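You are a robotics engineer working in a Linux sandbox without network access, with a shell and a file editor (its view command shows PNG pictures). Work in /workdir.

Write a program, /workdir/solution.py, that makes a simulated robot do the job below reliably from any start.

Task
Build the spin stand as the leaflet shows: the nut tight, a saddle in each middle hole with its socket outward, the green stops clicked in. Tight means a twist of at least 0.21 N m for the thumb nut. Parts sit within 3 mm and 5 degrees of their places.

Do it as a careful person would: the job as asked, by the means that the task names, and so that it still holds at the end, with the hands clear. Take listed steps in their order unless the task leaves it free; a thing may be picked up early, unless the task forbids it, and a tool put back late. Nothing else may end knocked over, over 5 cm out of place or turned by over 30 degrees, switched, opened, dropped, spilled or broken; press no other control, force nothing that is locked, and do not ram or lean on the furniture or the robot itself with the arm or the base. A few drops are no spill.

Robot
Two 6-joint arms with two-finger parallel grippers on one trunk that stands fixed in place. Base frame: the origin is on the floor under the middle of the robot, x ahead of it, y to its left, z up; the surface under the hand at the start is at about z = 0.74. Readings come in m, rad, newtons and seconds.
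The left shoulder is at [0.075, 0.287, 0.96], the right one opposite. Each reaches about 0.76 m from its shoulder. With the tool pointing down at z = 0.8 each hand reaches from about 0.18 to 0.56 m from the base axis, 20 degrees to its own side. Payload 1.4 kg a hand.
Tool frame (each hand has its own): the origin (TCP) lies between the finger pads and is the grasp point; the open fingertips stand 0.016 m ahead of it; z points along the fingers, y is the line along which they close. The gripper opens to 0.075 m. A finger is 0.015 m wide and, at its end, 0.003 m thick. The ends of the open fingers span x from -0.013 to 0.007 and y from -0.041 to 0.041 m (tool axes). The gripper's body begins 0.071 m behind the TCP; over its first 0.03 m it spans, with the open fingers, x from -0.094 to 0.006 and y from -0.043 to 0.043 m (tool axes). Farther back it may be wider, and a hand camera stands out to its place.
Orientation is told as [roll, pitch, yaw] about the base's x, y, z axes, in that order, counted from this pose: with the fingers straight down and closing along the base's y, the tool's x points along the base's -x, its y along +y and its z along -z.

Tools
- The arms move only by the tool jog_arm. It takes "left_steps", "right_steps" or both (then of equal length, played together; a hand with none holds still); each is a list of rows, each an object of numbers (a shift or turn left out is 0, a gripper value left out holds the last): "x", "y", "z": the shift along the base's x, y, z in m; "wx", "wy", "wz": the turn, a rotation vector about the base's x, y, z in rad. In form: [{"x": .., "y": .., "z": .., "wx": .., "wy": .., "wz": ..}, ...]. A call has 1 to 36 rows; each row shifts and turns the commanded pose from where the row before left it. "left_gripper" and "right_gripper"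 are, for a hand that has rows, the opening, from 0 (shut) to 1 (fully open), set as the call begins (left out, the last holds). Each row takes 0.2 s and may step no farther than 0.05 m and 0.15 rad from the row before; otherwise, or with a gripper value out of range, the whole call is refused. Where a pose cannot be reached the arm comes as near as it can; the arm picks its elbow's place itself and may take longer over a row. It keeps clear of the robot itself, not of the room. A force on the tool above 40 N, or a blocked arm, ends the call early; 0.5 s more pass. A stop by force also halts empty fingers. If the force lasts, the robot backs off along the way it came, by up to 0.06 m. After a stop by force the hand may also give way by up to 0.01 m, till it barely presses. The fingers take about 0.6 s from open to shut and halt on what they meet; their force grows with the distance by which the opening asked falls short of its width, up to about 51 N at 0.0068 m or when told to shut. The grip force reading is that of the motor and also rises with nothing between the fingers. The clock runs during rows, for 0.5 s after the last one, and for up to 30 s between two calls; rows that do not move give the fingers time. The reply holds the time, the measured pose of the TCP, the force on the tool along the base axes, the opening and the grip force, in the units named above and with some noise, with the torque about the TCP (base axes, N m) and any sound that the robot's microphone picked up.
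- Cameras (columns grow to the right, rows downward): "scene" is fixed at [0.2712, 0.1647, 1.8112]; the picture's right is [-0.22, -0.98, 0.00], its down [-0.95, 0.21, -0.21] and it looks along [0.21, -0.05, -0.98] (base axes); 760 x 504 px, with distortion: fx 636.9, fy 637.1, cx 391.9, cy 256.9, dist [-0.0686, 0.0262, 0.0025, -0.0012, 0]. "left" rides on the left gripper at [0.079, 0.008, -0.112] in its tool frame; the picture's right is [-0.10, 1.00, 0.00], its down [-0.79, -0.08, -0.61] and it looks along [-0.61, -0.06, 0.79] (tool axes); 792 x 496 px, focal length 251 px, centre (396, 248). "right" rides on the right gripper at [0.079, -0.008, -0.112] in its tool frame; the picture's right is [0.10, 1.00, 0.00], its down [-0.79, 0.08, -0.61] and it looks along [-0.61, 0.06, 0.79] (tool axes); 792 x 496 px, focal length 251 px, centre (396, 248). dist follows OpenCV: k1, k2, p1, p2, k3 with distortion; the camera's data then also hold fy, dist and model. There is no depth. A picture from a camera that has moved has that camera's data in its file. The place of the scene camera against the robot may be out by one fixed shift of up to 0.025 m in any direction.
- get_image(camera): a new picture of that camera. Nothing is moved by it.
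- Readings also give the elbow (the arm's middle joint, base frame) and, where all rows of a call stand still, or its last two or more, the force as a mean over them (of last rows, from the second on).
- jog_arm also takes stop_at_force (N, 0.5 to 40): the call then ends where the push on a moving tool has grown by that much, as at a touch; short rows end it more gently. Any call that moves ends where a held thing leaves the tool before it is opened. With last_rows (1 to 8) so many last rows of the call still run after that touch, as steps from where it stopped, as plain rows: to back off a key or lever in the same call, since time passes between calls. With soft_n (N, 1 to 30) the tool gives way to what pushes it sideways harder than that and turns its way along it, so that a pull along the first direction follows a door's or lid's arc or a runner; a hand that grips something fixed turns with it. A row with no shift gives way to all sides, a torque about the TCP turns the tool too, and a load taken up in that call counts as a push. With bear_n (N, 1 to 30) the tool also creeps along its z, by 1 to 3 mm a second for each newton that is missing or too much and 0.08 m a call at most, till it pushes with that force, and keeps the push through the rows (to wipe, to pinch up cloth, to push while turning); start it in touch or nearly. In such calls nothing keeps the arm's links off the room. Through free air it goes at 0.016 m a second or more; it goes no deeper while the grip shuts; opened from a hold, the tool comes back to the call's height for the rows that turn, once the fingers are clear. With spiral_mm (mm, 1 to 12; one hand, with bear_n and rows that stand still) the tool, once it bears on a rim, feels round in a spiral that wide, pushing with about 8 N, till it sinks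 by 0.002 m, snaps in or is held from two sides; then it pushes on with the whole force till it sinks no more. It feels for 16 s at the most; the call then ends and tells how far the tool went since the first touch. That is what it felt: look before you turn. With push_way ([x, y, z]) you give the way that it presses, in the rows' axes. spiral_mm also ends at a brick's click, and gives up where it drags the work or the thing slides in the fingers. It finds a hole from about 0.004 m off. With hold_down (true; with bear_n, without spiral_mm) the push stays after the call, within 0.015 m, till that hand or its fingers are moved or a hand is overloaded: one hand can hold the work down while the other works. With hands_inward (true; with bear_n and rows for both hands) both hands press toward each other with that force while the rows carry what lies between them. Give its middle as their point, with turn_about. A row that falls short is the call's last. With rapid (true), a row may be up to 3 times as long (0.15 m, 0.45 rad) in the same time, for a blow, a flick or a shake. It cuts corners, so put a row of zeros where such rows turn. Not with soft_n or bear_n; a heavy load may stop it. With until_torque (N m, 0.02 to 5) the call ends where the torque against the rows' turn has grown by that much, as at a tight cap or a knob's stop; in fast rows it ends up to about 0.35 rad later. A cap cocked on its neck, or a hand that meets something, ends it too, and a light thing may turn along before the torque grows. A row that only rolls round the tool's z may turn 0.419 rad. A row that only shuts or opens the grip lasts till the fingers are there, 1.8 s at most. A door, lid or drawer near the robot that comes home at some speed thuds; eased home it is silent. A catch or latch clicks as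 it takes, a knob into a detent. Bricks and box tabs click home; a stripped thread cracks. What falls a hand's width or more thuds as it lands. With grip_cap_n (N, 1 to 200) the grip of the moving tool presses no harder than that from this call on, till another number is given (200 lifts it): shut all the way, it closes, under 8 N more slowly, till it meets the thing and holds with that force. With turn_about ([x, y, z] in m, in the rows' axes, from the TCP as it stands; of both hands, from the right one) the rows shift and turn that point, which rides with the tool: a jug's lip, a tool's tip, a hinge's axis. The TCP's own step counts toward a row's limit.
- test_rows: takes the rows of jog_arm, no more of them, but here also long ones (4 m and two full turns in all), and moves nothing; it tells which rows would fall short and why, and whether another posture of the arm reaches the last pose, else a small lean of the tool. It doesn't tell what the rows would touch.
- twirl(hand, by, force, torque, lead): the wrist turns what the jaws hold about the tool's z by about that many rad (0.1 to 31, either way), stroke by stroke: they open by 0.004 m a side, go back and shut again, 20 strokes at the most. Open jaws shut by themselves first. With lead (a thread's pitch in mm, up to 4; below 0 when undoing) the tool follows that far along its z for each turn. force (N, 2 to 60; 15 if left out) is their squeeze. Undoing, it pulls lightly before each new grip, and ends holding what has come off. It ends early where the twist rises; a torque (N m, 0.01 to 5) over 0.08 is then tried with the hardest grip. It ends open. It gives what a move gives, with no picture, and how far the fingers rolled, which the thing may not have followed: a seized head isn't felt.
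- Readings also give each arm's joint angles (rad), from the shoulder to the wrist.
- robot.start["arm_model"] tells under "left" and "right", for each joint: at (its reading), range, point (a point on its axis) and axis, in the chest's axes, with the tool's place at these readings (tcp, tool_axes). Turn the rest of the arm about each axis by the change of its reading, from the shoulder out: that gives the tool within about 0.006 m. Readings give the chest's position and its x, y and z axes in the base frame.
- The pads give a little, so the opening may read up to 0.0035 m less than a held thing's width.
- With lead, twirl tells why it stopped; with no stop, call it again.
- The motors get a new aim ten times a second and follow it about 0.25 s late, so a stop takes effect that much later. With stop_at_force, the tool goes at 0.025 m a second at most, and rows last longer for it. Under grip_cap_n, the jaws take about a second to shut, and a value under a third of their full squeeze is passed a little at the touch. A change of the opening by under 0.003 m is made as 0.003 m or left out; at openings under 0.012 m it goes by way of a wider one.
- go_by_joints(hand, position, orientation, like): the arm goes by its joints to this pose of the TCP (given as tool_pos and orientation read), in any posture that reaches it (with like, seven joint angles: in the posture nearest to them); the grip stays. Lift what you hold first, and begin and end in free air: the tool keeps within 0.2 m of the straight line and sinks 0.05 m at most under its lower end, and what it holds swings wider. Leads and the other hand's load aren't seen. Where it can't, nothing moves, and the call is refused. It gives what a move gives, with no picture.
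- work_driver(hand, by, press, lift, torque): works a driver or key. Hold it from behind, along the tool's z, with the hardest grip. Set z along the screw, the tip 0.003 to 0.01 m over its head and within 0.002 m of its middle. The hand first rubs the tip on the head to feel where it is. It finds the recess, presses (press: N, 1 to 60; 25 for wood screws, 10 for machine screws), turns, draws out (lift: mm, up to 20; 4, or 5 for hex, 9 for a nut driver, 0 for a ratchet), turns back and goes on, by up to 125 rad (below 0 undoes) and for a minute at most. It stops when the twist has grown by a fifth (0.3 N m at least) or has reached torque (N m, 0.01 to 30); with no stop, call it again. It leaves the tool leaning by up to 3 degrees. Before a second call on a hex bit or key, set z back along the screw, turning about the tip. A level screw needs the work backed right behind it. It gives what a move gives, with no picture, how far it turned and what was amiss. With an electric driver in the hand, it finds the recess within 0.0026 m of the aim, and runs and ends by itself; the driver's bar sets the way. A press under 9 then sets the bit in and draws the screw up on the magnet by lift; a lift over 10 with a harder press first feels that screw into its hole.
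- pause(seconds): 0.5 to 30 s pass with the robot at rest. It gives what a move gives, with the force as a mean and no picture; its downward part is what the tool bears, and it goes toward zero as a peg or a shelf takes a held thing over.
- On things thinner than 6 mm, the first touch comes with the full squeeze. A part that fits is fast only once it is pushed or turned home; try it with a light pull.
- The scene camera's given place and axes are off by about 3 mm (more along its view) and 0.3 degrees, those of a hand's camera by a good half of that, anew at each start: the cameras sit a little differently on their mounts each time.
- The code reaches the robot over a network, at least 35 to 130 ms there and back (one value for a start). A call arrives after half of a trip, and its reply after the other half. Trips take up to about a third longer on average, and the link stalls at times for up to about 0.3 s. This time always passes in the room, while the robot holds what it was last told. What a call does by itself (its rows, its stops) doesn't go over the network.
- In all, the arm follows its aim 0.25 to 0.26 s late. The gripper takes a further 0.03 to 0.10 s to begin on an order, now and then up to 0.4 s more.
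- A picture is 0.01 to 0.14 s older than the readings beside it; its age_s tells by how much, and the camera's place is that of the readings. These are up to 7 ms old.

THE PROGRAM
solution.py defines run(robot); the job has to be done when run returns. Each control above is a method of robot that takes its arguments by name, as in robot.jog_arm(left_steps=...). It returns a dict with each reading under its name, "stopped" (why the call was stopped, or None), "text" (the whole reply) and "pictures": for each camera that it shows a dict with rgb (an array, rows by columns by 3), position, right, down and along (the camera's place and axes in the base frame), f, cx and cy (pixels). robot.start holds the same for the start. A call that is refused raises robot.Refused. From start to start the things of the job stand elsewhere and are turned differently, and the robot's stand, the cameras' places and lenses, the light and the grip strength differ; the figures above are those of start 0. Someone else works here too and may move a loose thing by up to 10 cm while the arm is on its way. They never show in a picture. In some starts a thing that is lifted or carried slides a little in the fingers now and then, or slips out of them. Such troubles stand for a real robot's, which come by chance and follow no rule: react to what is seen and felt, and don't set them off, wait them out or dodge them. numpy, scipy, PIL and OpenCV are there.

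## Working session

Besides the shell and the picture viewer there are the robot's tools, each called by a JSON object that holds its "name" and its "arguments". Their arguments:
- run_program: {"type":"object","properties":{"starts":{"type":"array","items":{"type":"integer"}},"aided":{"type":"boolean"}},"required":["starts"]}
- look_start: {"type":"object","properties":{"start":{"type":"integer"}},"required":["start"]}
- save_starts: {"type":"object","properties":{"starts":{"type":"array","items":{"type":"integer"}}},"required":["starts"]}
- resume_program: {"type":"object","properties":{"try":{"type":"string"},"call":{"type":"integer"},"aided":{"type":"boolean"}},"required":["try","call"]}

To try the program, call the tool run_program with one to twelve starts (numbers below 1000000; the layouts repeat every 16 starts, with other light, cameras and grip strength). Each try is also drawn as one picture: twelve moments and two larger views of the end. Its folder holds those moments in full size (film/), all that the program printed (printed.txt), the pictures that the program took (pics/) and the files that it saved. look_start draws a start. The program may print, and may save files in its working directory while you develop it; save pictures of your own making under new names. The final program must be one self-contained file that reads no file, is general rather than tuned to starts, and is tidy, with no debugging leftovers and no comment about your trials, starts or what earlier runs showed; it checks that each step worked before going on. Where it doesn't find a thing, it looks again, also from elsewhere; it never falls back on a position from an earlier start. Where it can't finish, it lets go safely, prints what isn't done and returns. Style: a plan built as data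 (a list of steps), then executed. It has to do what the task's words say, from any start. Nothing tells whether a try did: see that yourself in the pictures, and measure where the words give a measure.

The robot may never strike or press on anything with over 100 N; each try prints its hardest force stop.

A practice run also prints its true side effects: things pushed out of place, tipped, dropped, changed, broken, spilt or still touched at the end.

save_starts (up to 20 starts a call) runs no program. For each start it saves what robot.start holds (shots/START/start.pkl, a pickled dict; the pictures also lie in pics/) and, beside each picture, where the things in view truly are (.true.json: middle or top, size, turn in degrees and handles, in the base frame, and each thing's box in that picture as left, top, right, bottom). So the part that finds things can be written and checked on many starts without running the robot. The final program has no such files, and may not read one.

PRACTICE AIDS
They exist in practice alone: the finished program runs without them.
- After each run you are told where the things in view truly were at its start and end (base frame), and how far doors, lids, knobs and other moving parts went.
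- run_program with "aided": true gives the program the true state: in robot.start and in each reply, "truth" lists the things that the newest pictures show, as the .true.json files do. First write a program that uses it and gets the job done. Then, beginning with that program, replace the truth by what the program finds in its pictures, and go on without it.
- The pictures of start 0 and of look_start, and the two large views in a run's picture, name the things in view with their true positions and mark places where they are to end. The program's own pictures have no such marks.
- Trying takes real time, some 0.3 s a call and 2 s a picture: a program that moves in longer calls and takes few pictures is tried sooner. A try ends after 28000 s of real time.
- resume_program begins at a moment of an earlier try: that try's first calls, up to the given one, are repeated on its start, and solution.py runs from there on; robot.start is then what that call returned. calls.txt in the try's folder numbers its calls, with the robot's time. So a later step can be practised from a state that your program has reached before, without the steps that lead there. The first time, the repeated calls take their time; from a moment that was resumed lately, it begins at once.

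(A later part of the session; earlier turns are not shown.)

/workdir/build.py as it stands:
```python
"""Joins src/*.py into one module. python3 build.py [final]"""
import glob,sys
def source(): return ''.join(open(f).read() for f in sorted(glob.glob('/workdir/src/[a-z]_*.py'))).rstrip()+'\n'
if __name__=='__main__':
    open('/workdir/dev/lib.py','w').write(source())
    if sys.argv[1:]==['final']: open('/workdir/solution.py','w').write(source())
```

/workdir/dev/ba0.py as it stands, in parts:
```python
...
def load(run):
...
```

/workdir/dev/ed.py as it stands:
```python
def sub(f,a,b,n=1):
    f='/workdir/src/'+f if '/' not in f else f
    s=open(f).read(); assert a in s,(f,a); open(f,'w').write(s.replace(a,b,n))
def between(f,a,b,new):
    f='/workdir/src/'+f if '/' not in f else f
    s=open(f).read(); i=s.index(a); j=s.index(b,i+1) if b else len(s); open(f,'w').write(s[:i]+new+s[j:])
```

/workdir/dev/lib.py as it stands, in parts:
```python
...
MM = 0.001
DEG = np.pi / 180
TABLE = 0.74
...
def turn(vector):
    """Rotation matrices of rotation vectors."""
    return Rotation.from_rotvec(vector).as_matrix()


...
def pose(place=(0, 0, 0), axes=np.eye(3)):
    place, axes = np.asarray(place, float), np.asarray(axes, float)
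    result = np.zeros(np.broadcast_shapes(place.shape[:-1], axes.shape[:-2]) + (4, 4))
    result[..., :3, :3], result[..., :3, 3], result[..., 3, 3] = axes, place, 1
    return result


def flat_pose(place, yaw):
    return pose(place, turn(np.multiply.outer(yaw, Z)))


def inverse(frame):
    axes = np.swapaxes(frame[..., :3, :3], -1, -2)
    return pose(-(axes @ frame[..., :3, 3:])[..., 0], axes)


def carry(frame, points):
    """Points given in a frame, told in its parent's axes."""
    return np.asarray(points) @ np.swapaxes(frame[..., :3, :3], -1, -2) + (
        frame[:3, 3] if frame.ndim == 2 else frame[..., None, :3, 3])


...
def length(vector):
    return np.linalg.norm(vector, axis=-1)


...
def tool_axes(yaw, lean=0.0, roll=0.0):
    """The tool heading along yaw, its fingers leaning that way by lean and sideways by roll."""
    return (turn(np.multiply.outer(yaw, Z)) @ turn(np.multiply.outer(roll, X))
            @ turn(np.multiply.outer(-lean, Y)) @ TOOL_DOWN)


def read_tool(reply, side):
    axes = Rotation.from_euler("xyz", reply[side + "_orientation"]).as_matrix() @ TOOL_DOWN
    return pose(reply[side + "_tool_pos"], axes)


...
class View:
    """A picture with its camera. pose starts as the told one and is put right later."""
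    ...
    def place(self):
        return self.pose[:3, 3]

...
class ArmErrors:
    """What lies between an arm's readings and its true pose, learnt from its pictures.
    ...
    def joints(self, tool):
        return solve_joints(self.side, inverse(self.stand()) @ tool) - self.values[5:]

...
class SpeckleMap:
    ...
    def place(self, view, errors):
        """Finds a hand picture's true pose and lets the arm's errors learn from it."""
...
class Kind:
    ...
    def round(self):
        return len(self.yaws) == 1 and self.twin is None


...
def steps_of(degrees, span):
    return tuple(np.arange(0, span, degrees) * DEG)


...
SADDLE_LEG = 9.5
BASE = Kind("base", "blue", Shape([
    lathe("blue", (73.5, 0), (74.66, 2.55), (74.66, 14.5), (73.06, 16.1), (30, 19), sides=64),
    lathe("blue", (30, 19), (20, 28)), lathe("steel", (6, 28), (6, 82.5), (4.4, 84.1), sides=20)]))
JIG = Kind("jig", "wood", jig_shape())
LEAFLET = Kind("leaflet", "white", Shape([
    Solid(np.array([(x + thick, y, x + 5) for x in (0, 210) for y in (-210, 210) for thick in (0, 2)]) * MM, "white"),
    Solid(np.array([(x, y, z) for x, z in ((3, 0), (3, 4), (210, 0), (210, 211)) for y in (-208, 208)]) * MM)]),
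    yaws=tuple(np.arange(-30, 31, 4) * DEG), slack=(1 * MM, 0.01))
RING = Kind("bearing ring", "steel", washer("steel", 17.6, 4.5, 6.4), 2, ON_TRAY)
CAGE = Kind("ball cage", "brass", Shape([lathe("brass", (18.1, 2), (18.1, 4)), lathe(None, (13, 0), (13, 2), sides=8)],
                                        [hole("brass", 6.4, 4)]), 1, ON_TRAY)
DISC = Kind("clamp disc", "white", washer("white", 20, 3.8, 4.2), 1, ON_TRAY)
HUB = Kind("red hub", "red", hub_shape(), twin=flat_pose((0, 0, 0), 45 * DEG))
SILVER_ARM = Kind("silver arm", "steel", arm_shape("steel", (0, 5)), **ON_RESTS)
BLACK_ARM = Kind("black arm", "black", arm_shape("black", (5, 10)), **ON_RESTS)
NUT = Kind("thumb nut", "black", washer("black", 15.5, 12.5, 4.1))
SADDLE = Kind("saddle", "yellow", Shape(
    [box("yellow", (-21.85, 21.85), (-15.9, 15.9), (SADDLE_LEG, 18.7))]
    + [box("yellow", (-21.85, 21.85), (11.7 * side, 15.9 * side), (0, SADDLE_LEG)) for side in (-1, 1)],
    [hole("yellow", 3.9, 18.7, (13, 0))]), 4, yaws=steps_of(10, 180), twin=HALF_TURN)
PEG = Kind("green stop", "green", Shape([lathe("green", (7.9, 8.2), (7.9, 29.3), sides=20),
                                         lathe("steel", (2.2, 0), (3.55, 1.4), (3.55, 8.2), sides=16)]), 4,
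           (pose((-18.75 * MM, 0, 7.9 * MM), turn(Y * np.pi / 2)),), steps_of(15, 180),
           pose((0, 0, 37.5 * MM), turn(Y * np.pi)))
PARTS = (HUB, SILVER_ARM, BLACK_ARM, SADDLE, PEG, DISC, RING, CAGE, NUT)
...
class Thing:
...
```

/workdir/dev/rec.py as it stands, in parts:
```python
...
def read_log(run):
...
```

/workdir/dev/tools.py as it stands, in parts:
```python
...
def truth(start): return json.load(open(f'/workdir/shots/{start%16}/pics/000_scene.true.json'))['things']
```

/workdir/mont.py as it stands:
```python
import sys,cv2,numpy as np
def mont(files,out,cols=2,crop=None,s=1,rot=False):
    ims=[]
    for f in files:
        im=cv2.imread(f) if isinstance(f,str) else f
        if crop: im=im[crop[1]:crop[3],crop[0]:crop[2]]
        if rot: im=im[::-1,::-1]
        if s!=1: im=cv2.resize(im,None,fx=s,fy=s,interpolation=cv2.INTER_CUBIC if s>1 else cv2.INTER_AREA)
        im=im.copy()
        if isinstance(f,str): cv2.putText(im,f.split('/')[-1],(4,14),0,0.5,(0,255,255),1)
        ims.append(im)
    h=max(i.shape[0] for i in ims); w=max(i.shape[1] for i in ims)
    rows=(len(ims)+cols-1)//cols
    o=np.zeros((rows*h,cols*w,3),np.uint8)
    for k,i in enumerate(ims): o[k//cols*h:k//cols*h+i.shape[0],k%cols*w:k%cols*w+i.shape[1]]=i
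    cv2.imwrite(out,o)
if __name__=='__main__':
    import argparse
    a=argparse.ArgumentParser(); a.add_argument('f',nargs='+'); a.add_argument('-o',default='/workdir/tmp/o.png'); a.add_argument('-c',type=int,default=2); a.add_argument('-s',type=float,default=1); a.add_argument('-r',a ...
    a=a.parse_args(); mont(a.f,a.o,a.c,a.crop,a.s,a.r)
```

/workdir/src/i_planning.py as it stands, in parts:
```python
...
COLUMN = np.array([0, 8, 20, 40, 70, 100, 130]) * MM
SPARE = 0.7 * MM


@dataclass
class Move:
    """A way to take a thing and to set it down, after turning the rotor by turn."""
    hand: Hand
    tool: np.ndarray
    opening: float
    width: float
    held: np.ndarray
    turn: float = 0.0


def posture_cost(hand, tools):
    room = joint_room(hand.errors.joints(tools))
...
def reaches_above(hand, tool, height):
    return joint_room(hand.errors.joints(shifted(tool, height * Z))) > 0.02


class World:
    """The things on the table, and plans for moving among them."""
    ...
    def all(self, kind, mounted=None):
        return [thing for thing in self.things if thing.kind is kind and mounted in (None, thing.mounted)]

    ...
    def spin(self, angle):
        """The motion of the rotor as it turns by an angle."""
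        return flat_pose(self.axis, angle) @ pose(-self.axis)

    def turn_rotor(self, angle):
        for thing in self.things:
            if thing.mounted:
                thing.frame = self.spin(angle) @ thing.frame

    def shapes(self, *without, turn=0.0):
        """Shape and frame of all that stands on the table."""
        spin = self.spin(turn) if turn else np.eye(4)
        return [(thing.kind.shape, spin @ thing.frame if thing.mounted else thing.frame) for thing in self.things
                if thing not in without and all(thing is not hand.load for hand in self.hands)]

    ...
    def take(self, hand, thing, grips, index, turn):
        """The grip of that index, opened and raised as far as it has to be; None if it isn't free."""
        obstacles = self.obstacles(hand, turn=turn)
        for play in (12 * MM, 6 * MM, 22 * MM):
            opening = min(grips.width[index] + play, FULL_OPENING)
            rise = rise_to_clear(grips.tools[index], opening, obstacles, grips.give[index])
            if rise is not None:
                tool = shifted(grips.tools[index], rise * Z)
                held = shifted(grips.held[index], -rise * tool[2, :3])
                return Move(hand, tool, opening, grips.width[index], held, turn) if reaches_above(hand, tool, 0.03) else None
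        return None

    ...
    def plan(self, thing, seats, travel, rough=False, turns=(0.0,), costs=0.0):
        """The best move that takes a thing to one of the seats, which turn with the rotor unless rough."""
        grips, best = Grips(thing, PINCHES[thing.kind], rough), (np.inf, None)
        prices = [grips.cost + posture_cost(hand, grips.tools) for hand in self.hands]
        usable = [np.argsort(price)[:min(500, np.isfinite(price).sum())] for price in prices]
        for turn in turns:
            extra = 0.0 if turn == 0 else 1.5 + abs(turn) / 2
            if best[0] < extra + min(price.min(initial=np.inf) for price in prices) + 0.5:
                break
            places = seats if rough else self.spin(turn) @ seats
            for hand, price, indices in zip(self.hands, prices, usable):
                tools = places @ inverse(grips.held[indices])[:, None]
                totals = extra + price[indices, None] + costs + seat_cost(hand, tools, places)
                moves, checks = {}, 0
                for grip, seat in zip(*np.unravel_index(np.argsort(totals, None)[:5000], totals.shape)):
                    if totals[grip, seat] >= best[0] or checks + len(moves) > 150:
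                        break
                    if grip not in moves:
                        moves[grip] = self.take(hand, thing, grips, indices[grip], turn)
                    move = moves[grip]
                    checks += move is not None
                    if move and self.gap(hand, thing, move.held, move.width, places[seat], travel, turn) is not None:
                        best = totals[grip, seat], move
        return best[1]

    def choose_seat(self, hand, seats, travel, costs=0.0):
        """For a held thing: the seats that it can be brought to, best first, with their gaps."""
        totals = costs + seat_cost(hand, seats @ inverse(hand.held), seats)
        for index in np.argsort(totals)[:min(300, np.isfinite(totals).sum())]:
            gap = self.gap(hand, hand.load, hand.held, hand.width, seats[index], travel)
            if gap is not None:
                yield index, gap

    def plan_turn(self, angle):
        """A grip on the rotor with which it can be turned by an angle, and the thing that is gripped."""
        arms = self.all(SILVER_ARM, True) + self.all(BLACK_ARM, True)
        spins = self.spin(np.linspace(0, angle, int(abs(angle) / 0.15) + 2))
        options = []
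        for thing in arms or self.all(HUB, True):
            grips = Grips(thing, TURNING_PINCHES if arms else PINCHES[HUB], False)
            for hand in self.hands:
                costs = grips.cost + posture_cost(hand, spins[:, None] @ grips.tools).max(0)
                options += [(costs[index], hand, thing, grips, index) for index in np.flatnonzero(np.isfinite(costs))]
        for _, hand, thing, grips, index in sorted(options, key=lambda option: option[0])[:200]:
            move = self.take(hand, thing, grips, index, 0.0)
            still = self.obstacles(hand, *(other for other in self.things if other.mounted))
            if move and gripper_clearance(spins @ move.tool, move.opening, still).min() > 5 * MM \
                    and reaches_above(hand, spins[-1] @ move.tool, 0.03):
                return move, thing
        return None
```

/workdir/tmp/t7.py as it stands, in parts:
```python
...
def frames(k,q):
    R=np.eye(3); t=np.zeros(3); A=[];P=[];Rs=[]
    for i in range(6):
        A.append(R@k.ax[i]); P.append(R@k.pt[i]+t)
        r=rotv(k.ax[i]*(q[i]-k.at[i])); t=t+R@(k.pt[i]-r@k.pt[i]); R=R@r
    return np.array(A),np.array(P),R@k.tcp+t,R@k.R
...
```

```bash
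cd /workdir; python3 -c "
import cv2; im=cv2.imread('tmp/leaf0.png'); print(im.shape)"; cat runs/008_start0/calls.txt | head -20; python3 - <<'E'
import sys; sys.path.insert(0,'dev')
from rec import *
L=read_log('008_start0')
for e in L[:4]:
    print(e[0],e[1],{k:(v if k!='pictures' else '..') for k,v in e[3].items() if k!='arm_model'})
E
```

```text
(900, 1600, 3)
1 3.2 s jog_arm
2 6.2 s jog_arm
3 6.2 s get_image
4 9.5 s jog_arm
5 9.6 s get_image
6 12.2 s jog_arm
7 12.2 s get_image
8 14.4 s jog_arm
9 14.5 s get_image
10 16.7 s jog_arm
11 16.8 s get_image
12 19.6 s jog_arm
13 19.7 s get_image
14 23.7 s jog_arm
15 27.1 s jog_arm
16 27.2 s get_image
17 29.7 s jog_arm
18 29.8 s get_image
19 31.9 s jog_arm
20 32.0 s get_image
0 start {'stopped': None, 'text': 'time: 0.0\nleft_tool_pos: [0.2542, 0.0989, 1.0084]\nleft_orientation: [-0.012, 0.0, -0.011]\nleft_force: [-0.8, 0.4, -0.1]\nleft_torque: [0.01, 0.01, 0.01]\nleft_opening: 0.075\nleft_grasp_force: 0.1\nleft_joint angles: [0.698, 0.15, 0.0, 1.552, 1.433, 1.562, 0.688]\nleft_elbow: [0.1051, 0.2621, 1.221]\nright_tool_pos: [0.3119, -0.1225, 0.9612]\nright_orientation: [0.0, -0.007, 0.01]\nright_force: [-0.4, -0.4, -0.1]\nright_torque: [0.0, -0.02, 0.01]\nright_opening: 0.075\nright_grasp_force: 0.0\nright_joint angles: [0.543, 0.276, 0.0, 1.583, 1.276, 1.573, 0.532]\nright_elbow: [0.139, -0.252, 1.2139]\nchest position: [-0.0001, 0.0001, 0.9599]\nchest axes: [[1.0, 0.0, 0.0], [0.0, 1.0, 0.0], [0.0, 0.0, 1.0]]', 'time': 0.0, 'left_tool_pos': [0.2542, 0.0989, 1.0084], 'left_orientation': [-0.012, 0.0, -0.011], 'left_force': [-0.8, 0.4, -0.1], 'left_torque': [0.01, 0.01, 0.01], 'left_opening': 0.075, 'left_grasp_force': 0.1, 'left_joint angles': [0.698, 0.15, 0.0, 1.552, 1.433, 1.562, 0.688], 'left_elbow': [0.1051, 0.2621,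 1.221], 'right_tool_pos': [0.3119, -0.1225, 0.9612], 'right_orientation': [0.0, -0.007, 0.01], 'right_force': [-0.4, -0.4, -0.1], 'right_torque': [0.0, -0.02, 0.01], 'right_opening': 0.075, 'right_grasp_force': 0.0, 'right_joint angles': [0.543, 0.276, 0.0, 1.583, 1.276, 1.573, 0.532], 'right_elbow': [0.139, -0.252, 1.2139], 'chest position': [-0.0001, 0.0001, 0.9599], 'chest axes': [[1.0, 0.0, 0.0], [0.0, 1.0, 0.0], [0.0, 0.0, 1.0]], 'pictures': '..'}
1 jog_arm {'stopped': None, 'text': "time: 3.2\nleft_tool_pos: [0.1999, 0.4983, 0.9798]\nleft_orientation: [0.005, 0.007, 0.614]\nleft_force: [3.1, 2.4, 1.7]\nleft_torque: [-0.01, 0.04, 0.02]\nleft_opening: 0.075\nleft_grasp_force: 0.1\nleft_joint angles: [-0.901, 0.051, 0.0, 1.775, 1.319, 1.578, -0.284]\nleft_elbow: [0.081, 0.326, 1.2241]\nright_tool_pos: [0.3119, -0.1225, 0.9613]\nright_orientation: [0.0, -0.007, 0.01]\nright_force: [-0.2, 0.0, -0.2]\nright_torque: [-0.04, -0.02, 0.0]\nright_opening: 0.075\nright_grasp_force: 0.0\nright_joint angles: [0.543, 0.276, 0.0, 1.583, 1.276, 1.573, 0.532]\nright_elbow: [0.139, -0.252, 1.2139]\nleft joints allow a turn about the tool's z of: [1.745, -2.443]\nchest position: [-0.0001, 0.0001, 0.9599]\nchest axes: [[1.0, 0.0, 0.0], [0.0, 1.0, 0.0], [0.0, 0.0, 1.0]]", 'time': 3.2, 'left_tool_pos': [0.1999, 0.4983, 0.9798], 'left_orientation': [0.005, 0.007, 0.614], 'left_force': [3.1, 2.4, 1.7], 'left_torque': [-0.01, 0.04, 0.02], 'left_opening': 0.075, 'left_grasp_force': 0.1, 'left_joint angles': [-0.901, 0.051, 0.0, 1.775, 1.319, 1.578, -0.284], 'left_elbow': [0.081, 0.326, 1.2241], 'right_tool_pos': [0.3119, -0.1225, 0.9613], 'right_orientation': [0.0, -0.007, 0.01], 'right_force': [-0.2, 0.0, -0.2], 'right_torque': [-0.04, -0.02, 0.0], 'right_opening': 0.075, 'right_grasp_force':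 0.0, 'right_joint angles': [0.543, 0.276, 0.0, 1.583, 1.276, 1.573, 0.532], 'right_elbow': [0.139, -0.252, 1.2139], "left joints allow a turn about the tool's z of": [1.745, -2.443], 'chest position': [-0.0001, 0.0001, 0.9599], 'chest axes': [[1.0, 0.0, 0.0], [0.0, 1.0, 0.0], [0.0, 0.0, 1.0]], 'pictures': '..'}
2 jog_arm {'stopped': None, 'text': "time: 6.2\nleft_tool_pos: [0.2, 0.4984, 0.9797]\nleft_orientation: [0.003, 0.005, 0.607]\nleft_force: [3.4, 1.8, 0.8]\nleft_torque: [-0.02, 0.06, 0.04]\nleft_opening: 0.075\nleft_grasp_force: 0.0\nleft_joint angles: [-0.901, 0.051, 0.0, 1.777, 1.319, 1.576, -0.293]\nleft_elbow: [0.081, 0.326, 1.2241]\nright_tool_pos: [0.2003, -0.5027, 0.9809]\nright_orientation: [-0.007, 0.0, -0.611]\nright_force: [2.5, -3.0, 0.9]\nright_torque: [-0.03, 0.03, 0.0]\nright_opening: 0.075\nright_grasp_force: 0.0\nright_joint angles: [-0.909, 0.059, 0.0, 1.763, 1.319, 1.576, -0.297]\nright_elbow: [0.0819, -0.3281, 1.224]\nright joints allow a turn about the tool's z of: [2.443, -1.745]\nchest position: [-0.0001, 0.0001, 0.9599]\nchest axes: [[1.0, 0.0, 0.0], [0.0, 1.0, 0.0], [0.0, 0.0, 1.0]]", 'time': 6.2, 'left_tool_pos': [0.2, 0.4984, 0.9797], 'left_orientation': [0.003, 0.005, 0.607], 'left_force': [3.4, 1.8, 0.8], 'left_torque': [-0.02, 0.06, 0.04], 'left_opening': 0.075, 'left_grasp_force': 0.0, 'left_joint angles': [-0.901, 0.051, 0.0, 1.777, 1.319, 1.576, -0.293], 'left_elbow': [0.081, 0.326, 1.2241], 'right_tool_pos': [0.2003, -0.5027, 0.9809], 'right_orientation': [-0.007, 0.0, -0.611], 'right_force': [2.5, -3.0, 0.9], 'right_torque': [-0.03, 0.03, 0.0], 'right_opening': 0.075, 'right_grasp_force': 0.0, 'right_joint angles': [-0.909, 0.059, 0.0, 1.763, 1.319, 1.576, -0.297], 'right_elbow': [0.0819, -0.3281, 1.224], "right joints allow a turn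 about the tool's z of": [2.443, -1.745], 'chest position': [-0.0001, 0.0001, 0.9599], 'chest axes': [[1.0, 0.0, 0.0], [0.0, 1.0, 0.0], [0.0, 0.0, 1.0]], 'pictures': '..'}
3 get_image {'stopped': None, 'text': 'taken', 'taken': '', 'pictures': '..'}
```

View /workdir/tmp/leaf0.png

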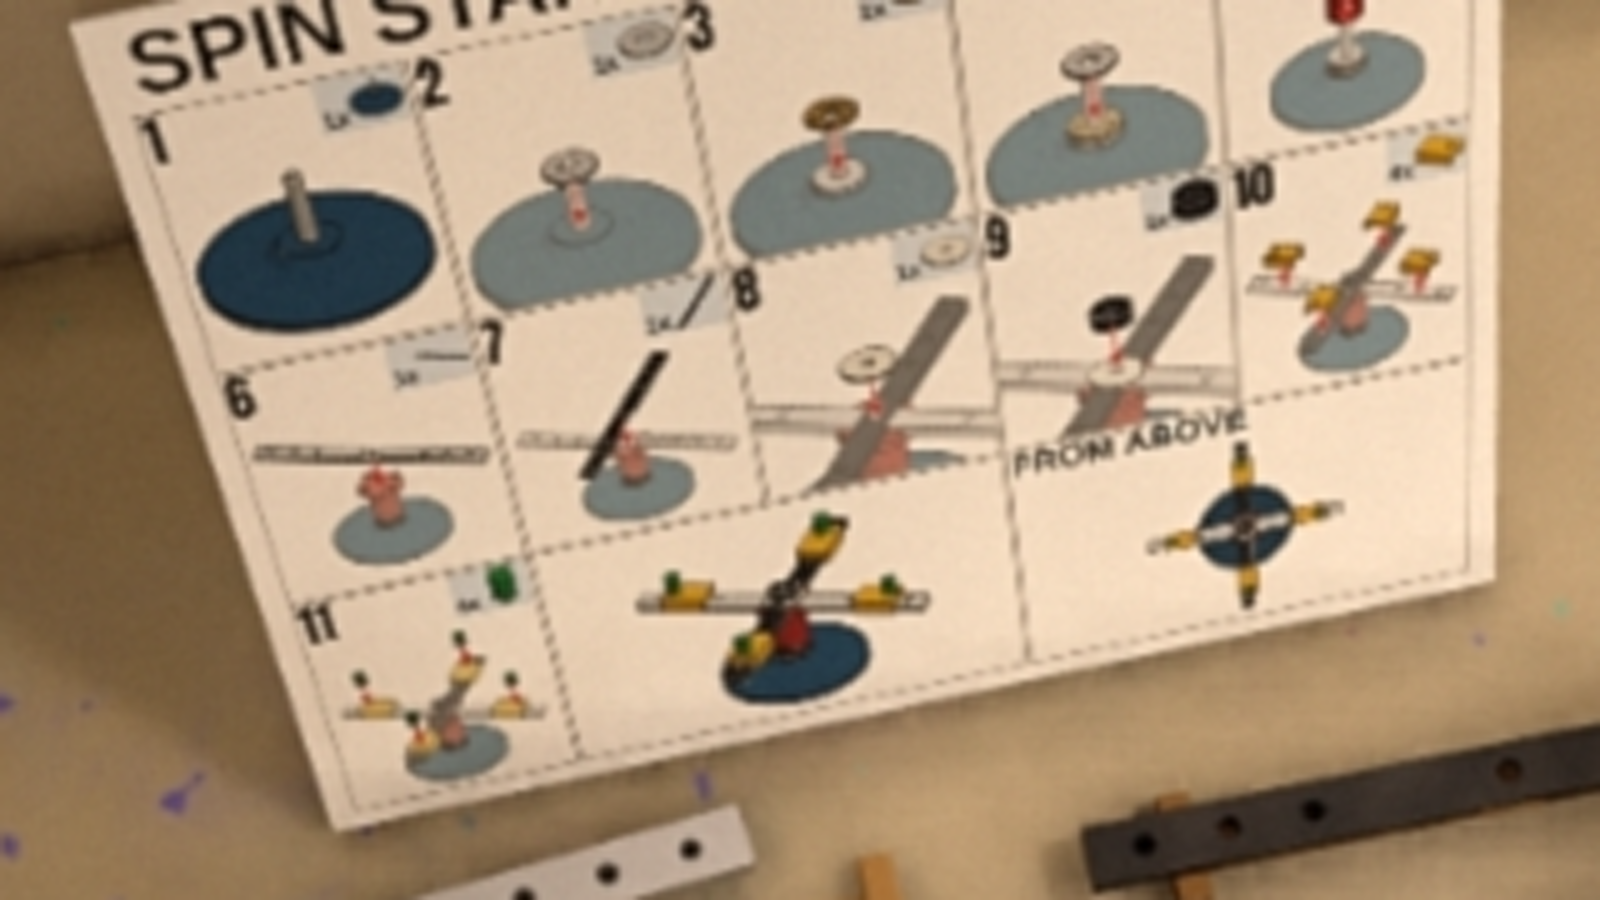

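```bash
cd /workdir; cat > src/f_seats.py <<'E'
@dataclass
class Seat:
    """Where a kind belongs: at one of some poses on a carrier. It engages from travel above them."""
    kind: Kind
    carriers: tuple
    poses: np.ndarray
    travel: float


def any_yaw(x, height, degrees=10):
    return flat_pose(np.array([x, 0, height]) * MM, np.array(steps_of(degrees, 360)))


LOWER_RING_SEAT = Seat(RING, (BASE,), any_yaw(0, 28), 56 * MM)
CAGE_SEAT = Seat(CAGE, (BASE,), any_yaw(0, 32), 50 * MM)
UPPER_RING_SEAT = Seat(RING, (BASE,), any_yaw(0, 38), 46 * MM)
HUB_SEAT = Seat(HUB, (BASE,), any_yaw(0, 42), 42 * MM)
SILVER_SEAT = Seat(SILVER_ARM, (HUB,), any_yaw(0, 50, 90), 27 * MM)
BLACK_SEAT = Seat(BLACK_ARM, (SILVER_ARM,), any_yaw(0, 0, 90)[1::2], 22 * MM)
DISC_SEAT = Seat(DISC, (HUB,), any_yaw(0, 60), 17 * MM)
NUT_SEAT = Seat(NUT, (HUB,), any_yaw(0, 74), 3 * MM)
SADDLE_SEAT = Seat(SADDLE, (SILVER_ARM, BLACK_ARM),
                   flat_pose(np.array([[100, 0, 10 - SADDLE_LEG], [-100, 0, 10 - SADDLE_LEG]]) * MM, np.array([0, np.pi])),
                   SADDLE_LEG * MM)
PEG_SEAT = Seat(PEG, (SADDLE,), any_yaw(13, 12.5), 6.2 * MM)


E
cat > dev/plansim.py <<'E'
from tools import *
class FakeHand(Hand):
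    def __init__(s,side,eye):
        s.side=side; s.outward=1 if side=='left' else -1; s.errors=ArmErrors(side,eye); s.load=s.held=s.width=None; s.busy=False; s.lag=np.zeros(6); s.opening=0.075
        s.aim=s.joints=s.errors.joints(pose((0.2,0.5*s.outward,0.98),tool_axes(0.6*s.outward)))
KN={'yellow saddle':SADDLE,'green stop peg':PEG,**{k.name:k for k in PARTS}}
def world(start):
    st=pickle.load(open(f'/workdir/shots/{start%16}/start.pkl','rb'))
    H=[FakeHand(h,inverse(read_tool(st,h))@View(st['pictures'][h]).told) for h in ('left','right')]
    W=World(H); T=truth(start)
    disc=[t for t in T if t['name']=='clamp disc'][0]['centre']
    b=np.array([round((disc[0]-0.095)/0.05-0.16)*0.05+0.008, round((disc[1]+0.195-0.01)/0.05)*0.05+0.01,TABLE])
    W.things=[Thing(BASE,pose(b)),Thing(JIG,pose(b)),Thing(LEAFLET,pose(b+(0.25,0,0)))]
    for t in T:
        k=KN[t['name']]; F=flat_pose((0,0,0),t['yaw']*DEG)
        if k is PEG: F=F@k.poses[0]
        if k in (SILVER_ARM,BLACK_ARM): F=F@pose(axes=turn(Y*0))
        F[:3,3]+=np.array(t['centre'])-carry(F,k.shape.middle); W.things.append(Thing(k,F))
    return W
def describe(T):
    z=T[:3,2]; head=T[:3,0]; y=T[:3,1]; yaw=np.arctan2(-y[0],y[1]); h=np.array([np.cos(yaw),np.sin(yaw),0])
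    return f'y{yaw/DEG:.0f} l{np.arctan2(z@h,-z[2])/DEG:.0f} r{np.arcsin(y[2])/DEG:.0f}'
SEATS=[LOWER_RING_SEAT,CAGE_SEAT,UPPER_RING_SEAT,HUB_SEAT,SILVER_SEAT,BLACK_SEAT,DISC_SEAT,NUT_SEAT]+[SADDLE_SEAT]*4+[PEG_SEAT]*4
if __name__=='__main__':
  for start in map(int,sys.argv[1:]):
    W=world(start); out=[]; T0=time.process_time()
    for seat in SEATS:
        t0=time.process_time(); frames=np.array([c.frame@p for c,p in W.free_seats(seat)])
        turns=TURNS if seat.kind in (SILVER_ARM,BLACK_ARM,SADDLE,PEG) else (0,)
        plans=[W.plan(t,frames,seat.travel,turns=turns) for t in W.all(seat.kind,False)]
        plans=[p for p in plans if p]
        if not plans:
            t=W.all(seat.kind,False)[0]; out.append(f'{seat.kind.name}: NONE {t.place.round(3)}'); t.frame=frames[0]; t.mounted=True; continue
        m=min(plans,key=lambda p:p.cost); h=m.hand; t=m.thing
        s=''
        if m.turn: s=f' T{m.turn/DEG:.0f}'+('' if W.plan_turn(m.turn) else '!!'); W.turn_rotor(m.turn); frames=W.spin(m.turn)@frames
        h.load,h.held,h.width=t,m.held,m.width
        i,gap=next(W.choose_seat(h,frames,seat.travel)); h.load=None; t.frame=frames[i]; t.mounted=True
        out.append(f'{seat.kind.name.split()[-1]} {h.side[0]} c{m.cost:.1f}{s} [{describe(m.tool)}]->[{describe(frames[i]@inverse(m.held))}]'+(f' gap{gap*1e3:.1f}' if gap else ''))
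    print(start,f'{time.process_time()-T0:.0f}s',' | '.join(out))
E
python3 - <<'E'
import sys; sys.path.insert(0,'dev')
from ed import *
sub('i_planning.py','''    hand: Hand
    tool: np.ndarray
    opening: float
    width: float
    held: np.ndarray
    turn: float = 0.0
''','''    hand: Hand
    thing: Thing
    tool: np.ndarray
    opening: float
    width: float
    held: np.ndarray
    turn: float = 0.0
    cost: float = 0.0
''')
sub('i_planning.py','''                return Move(hand, tool, opening, grips.width[index], held, turn) if reaches_above(hand, tool, 0.03) else None''','''                move = Move(hand, thing, tool, opening, grips.width[index], held, turn)
                return move if reaches_above(hand, tool, 0.03) else None''')
sub('i_planning.py','''                        best = totals[grip, seat], move
''','''                        move.cost = totals[grip, seat]
                        best = move.cost, move
''')
sub('i_planning.py','''SPARE = 0.7 * MM
''','''SPARE = 0.7 * MM
TURNS = tuple(np.array([0, -30, 30, -60, 60, -90, 90, -120, 120, -150, 150, 180]) * DEG)
''')
sub('i_planning.py','''    def shapes(self, *without''','''    def free_seats(self, seat):
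        """The carriers, with the poses on them, that no part has taken yet."""
        carriers = [thing for thing in self.things if thing.kind in seat.carriers and (thing.mounted or thing.kind is BASE)]
        return [(carrier, local) for carrier in carriers for local in seat.poses
                if all(length(thing.place - carry(carrier.frame, local[:3, 3])) > 6 * MM for thing in self.all(seat.kind, True))]

    def shapes(self, *without''')
sub('i_planning.py','''                return move, thing
''','''                return move
''')
sub('i_planning.py','''turned by an angle, and the thing that is gripped.''','''turned by an angle.''')
E
python3 build.py; cd dev; python3 plansim.py 0 1 & python3 plansim.py 5 8; wait
```

```text
5 13s bearing ring: NONE [ 0.533 -0.015  0.758] | ball cage: NONE [ 0.601 -0.013  0.759] | ring l c2.1 [y-40 l32 r0]->[y50 l32 r0] gap2.1 | hub l c0.1 [y55 l4 r0]->[y-90 l4 r0] | arm l c2.3 [y90 l18 r-26]->[y-60 l16 r0] | black arm: NONE [ 0.711 -0.069  0.74 ] | disc r c2.7 [y60 l36 r0]->[y30 l36 r0] gap4.4 | nut l c0.1 [y-36 l0 r0]->[y-120 l0 r0] | saddle l c0.2 [y74 l8 r0]->[y-60 l8 r0] | saddle l c0.7 [y-9 l-12 r0]->[y-150 l-12 r0] | saddle l c1.4 [y24 l28 r0]->[y30 l28 r0] | saddle l c3.5 T-120 [y-27 l20 r-8]->[y0 l20 r0] | stop r c0.3 [y-29 l20 r6]->[y-76 l-70 r-0] gap3.1 | stop r c0.3 [y-53 l24 r6]->[y164 l-66 r-0] gap1.1 | stop r c7.4 [y61 l-28 r-6]->[y64 l62 r-0] | stop r c10.0 T30 [y-6 l-28 r6]->[y6 l62 r0]
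8 8s ring r c0.2 [y-20 l0 r0]->[y130 l0 r0] gap2.7 | ball cage: NONE [ 0.553 -0.115  0.759] | ring r c0.2 [y20 l0 r0]->[y-60 l0 r0] gap0.7 | hub l c0.1 [y-54 l4 r0]->[y-130 l4 r0] | arm l c0.8 [y90 l16 r-14]->[y-90 l16 r0] | arm r c1.3 [y90 l8 r-14]->[y-0 l8 r0] gap0.7 | disc r c0.2 [y-90 l0 r0]->[y140 l0 r0] gap3.0 | nut r c0.2 [y99 l-4 r0]->[y-70 l-4 r0] | saddle r c0.1 [y115 l0 r0]->[y90 l0 r0] | saddle l c0.4 [y29 l8 r-8]->[y-90 l8 r0] | saddle l c1.6 [y91 l0 r0]->[y-90 l0 r0] gap0.7 | saddle l c2.5 [y49 l28 r8]->[y-0 l28 r0] | stop r c0.3 [y84 l20 r6]->[y164 l-70 r0] gap3.1 | stop r c0.7 [y7 l40 r6]->[y-66 l-50 r0] | stop r c5.5 [y-50 l-36 r6]->[y76 l54 r0] | green stop: NONE [ 0.704 -0.228  0.748]
0 36s ring r c0.3 [y120 l-12 r0]->[y150 l-12 r0] gap2.2 | ball cage: NONE [ 0.553 -0.065  0.759] | ring r c0.3 [y80 l-12 r0]->[y150 l-12 r0] gap1.5 | hub l c0.1 [y36 l4 r0]->[y-120 l4 r0] | arm l c1.3 [y-84 l9 r20]->[y-80 l8 r0] | arm r c2.0 [y90 l16 r-14]->[y10 l16 r0] | disc r c0.4 [y-90 l-16 r0]->[y-70 l-16 r0] gap3.9 | nut r c0.5 [y109 l-20 r0]->[y-70 l-20 r0] | saddle r c0.1 [y-17 l0 r0]->[y10 l0 r0] | saddle l c0.9 [y12 l-20 r0]->[y100 l-20 r0] | saddle l c1.0 [y5 l20 r0]->[y-80 l20 r0] | saddle l c2.2 T60 [y16 l0 r0]->[y70 l0 r0] | stop r c0.3 [y-26 l20 r-6]->[y166 l-70 r-0] gap3.1 | stop l c1.2 [y-98 l48 r6]->[y84 l-42 r0] | stop r c1.7 [y-109 l20 r-6]->[y146 l-70 r0] gap4.8 | green stop: NONE [ 0.39  -0.089  0.748]
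1 24s ring l c0.2 [y-120 l0 r0]->[y-20 l0 r0] gap2.7 | ball cage: NONE [0.555 0.034 0.759] | ring l c0.3 [y70 l-12 r0]->[y-0 l-12 r0] gap1.5 | hub l c0.1 [y-15 l4 r0]->[y-20 l4 r0] | arm l c0.6 [y-90 l4 r14]->[y-50 l4 r0] | arm l c2.3 [y90 l-30 r-20]->[y-140 l-28 r0] | disc l c1.7 [y-30 l28 r0]->[y30 l28 r0] gap4.4 | nut r c2.5 [y-64 l36 r0]->[y50 l36 r0] | saddle l c0.1 [y-89 l0 r0]->[y-50 l0 r0] | saddle l c0.1 [y-38 l0 r0]->[y40 l0 r0] | saddle l c0.4 [y47 l4 r-8]->[y40 l4 r0] | saddle l c2.0 [y-51 l16 r0]->[y40 l16 r0] gap1.7 | stop r c0.3 [y114 l20 r6]->[y164 l-70 r0] gap1.8 | stop r c3.1 [y28 l44 r-6]->[y-84 l-46 r0] | green stop: NONE [0.329 0.162 0.748] | green stop: NONE [ 0.667 -0.217  0.748]
```

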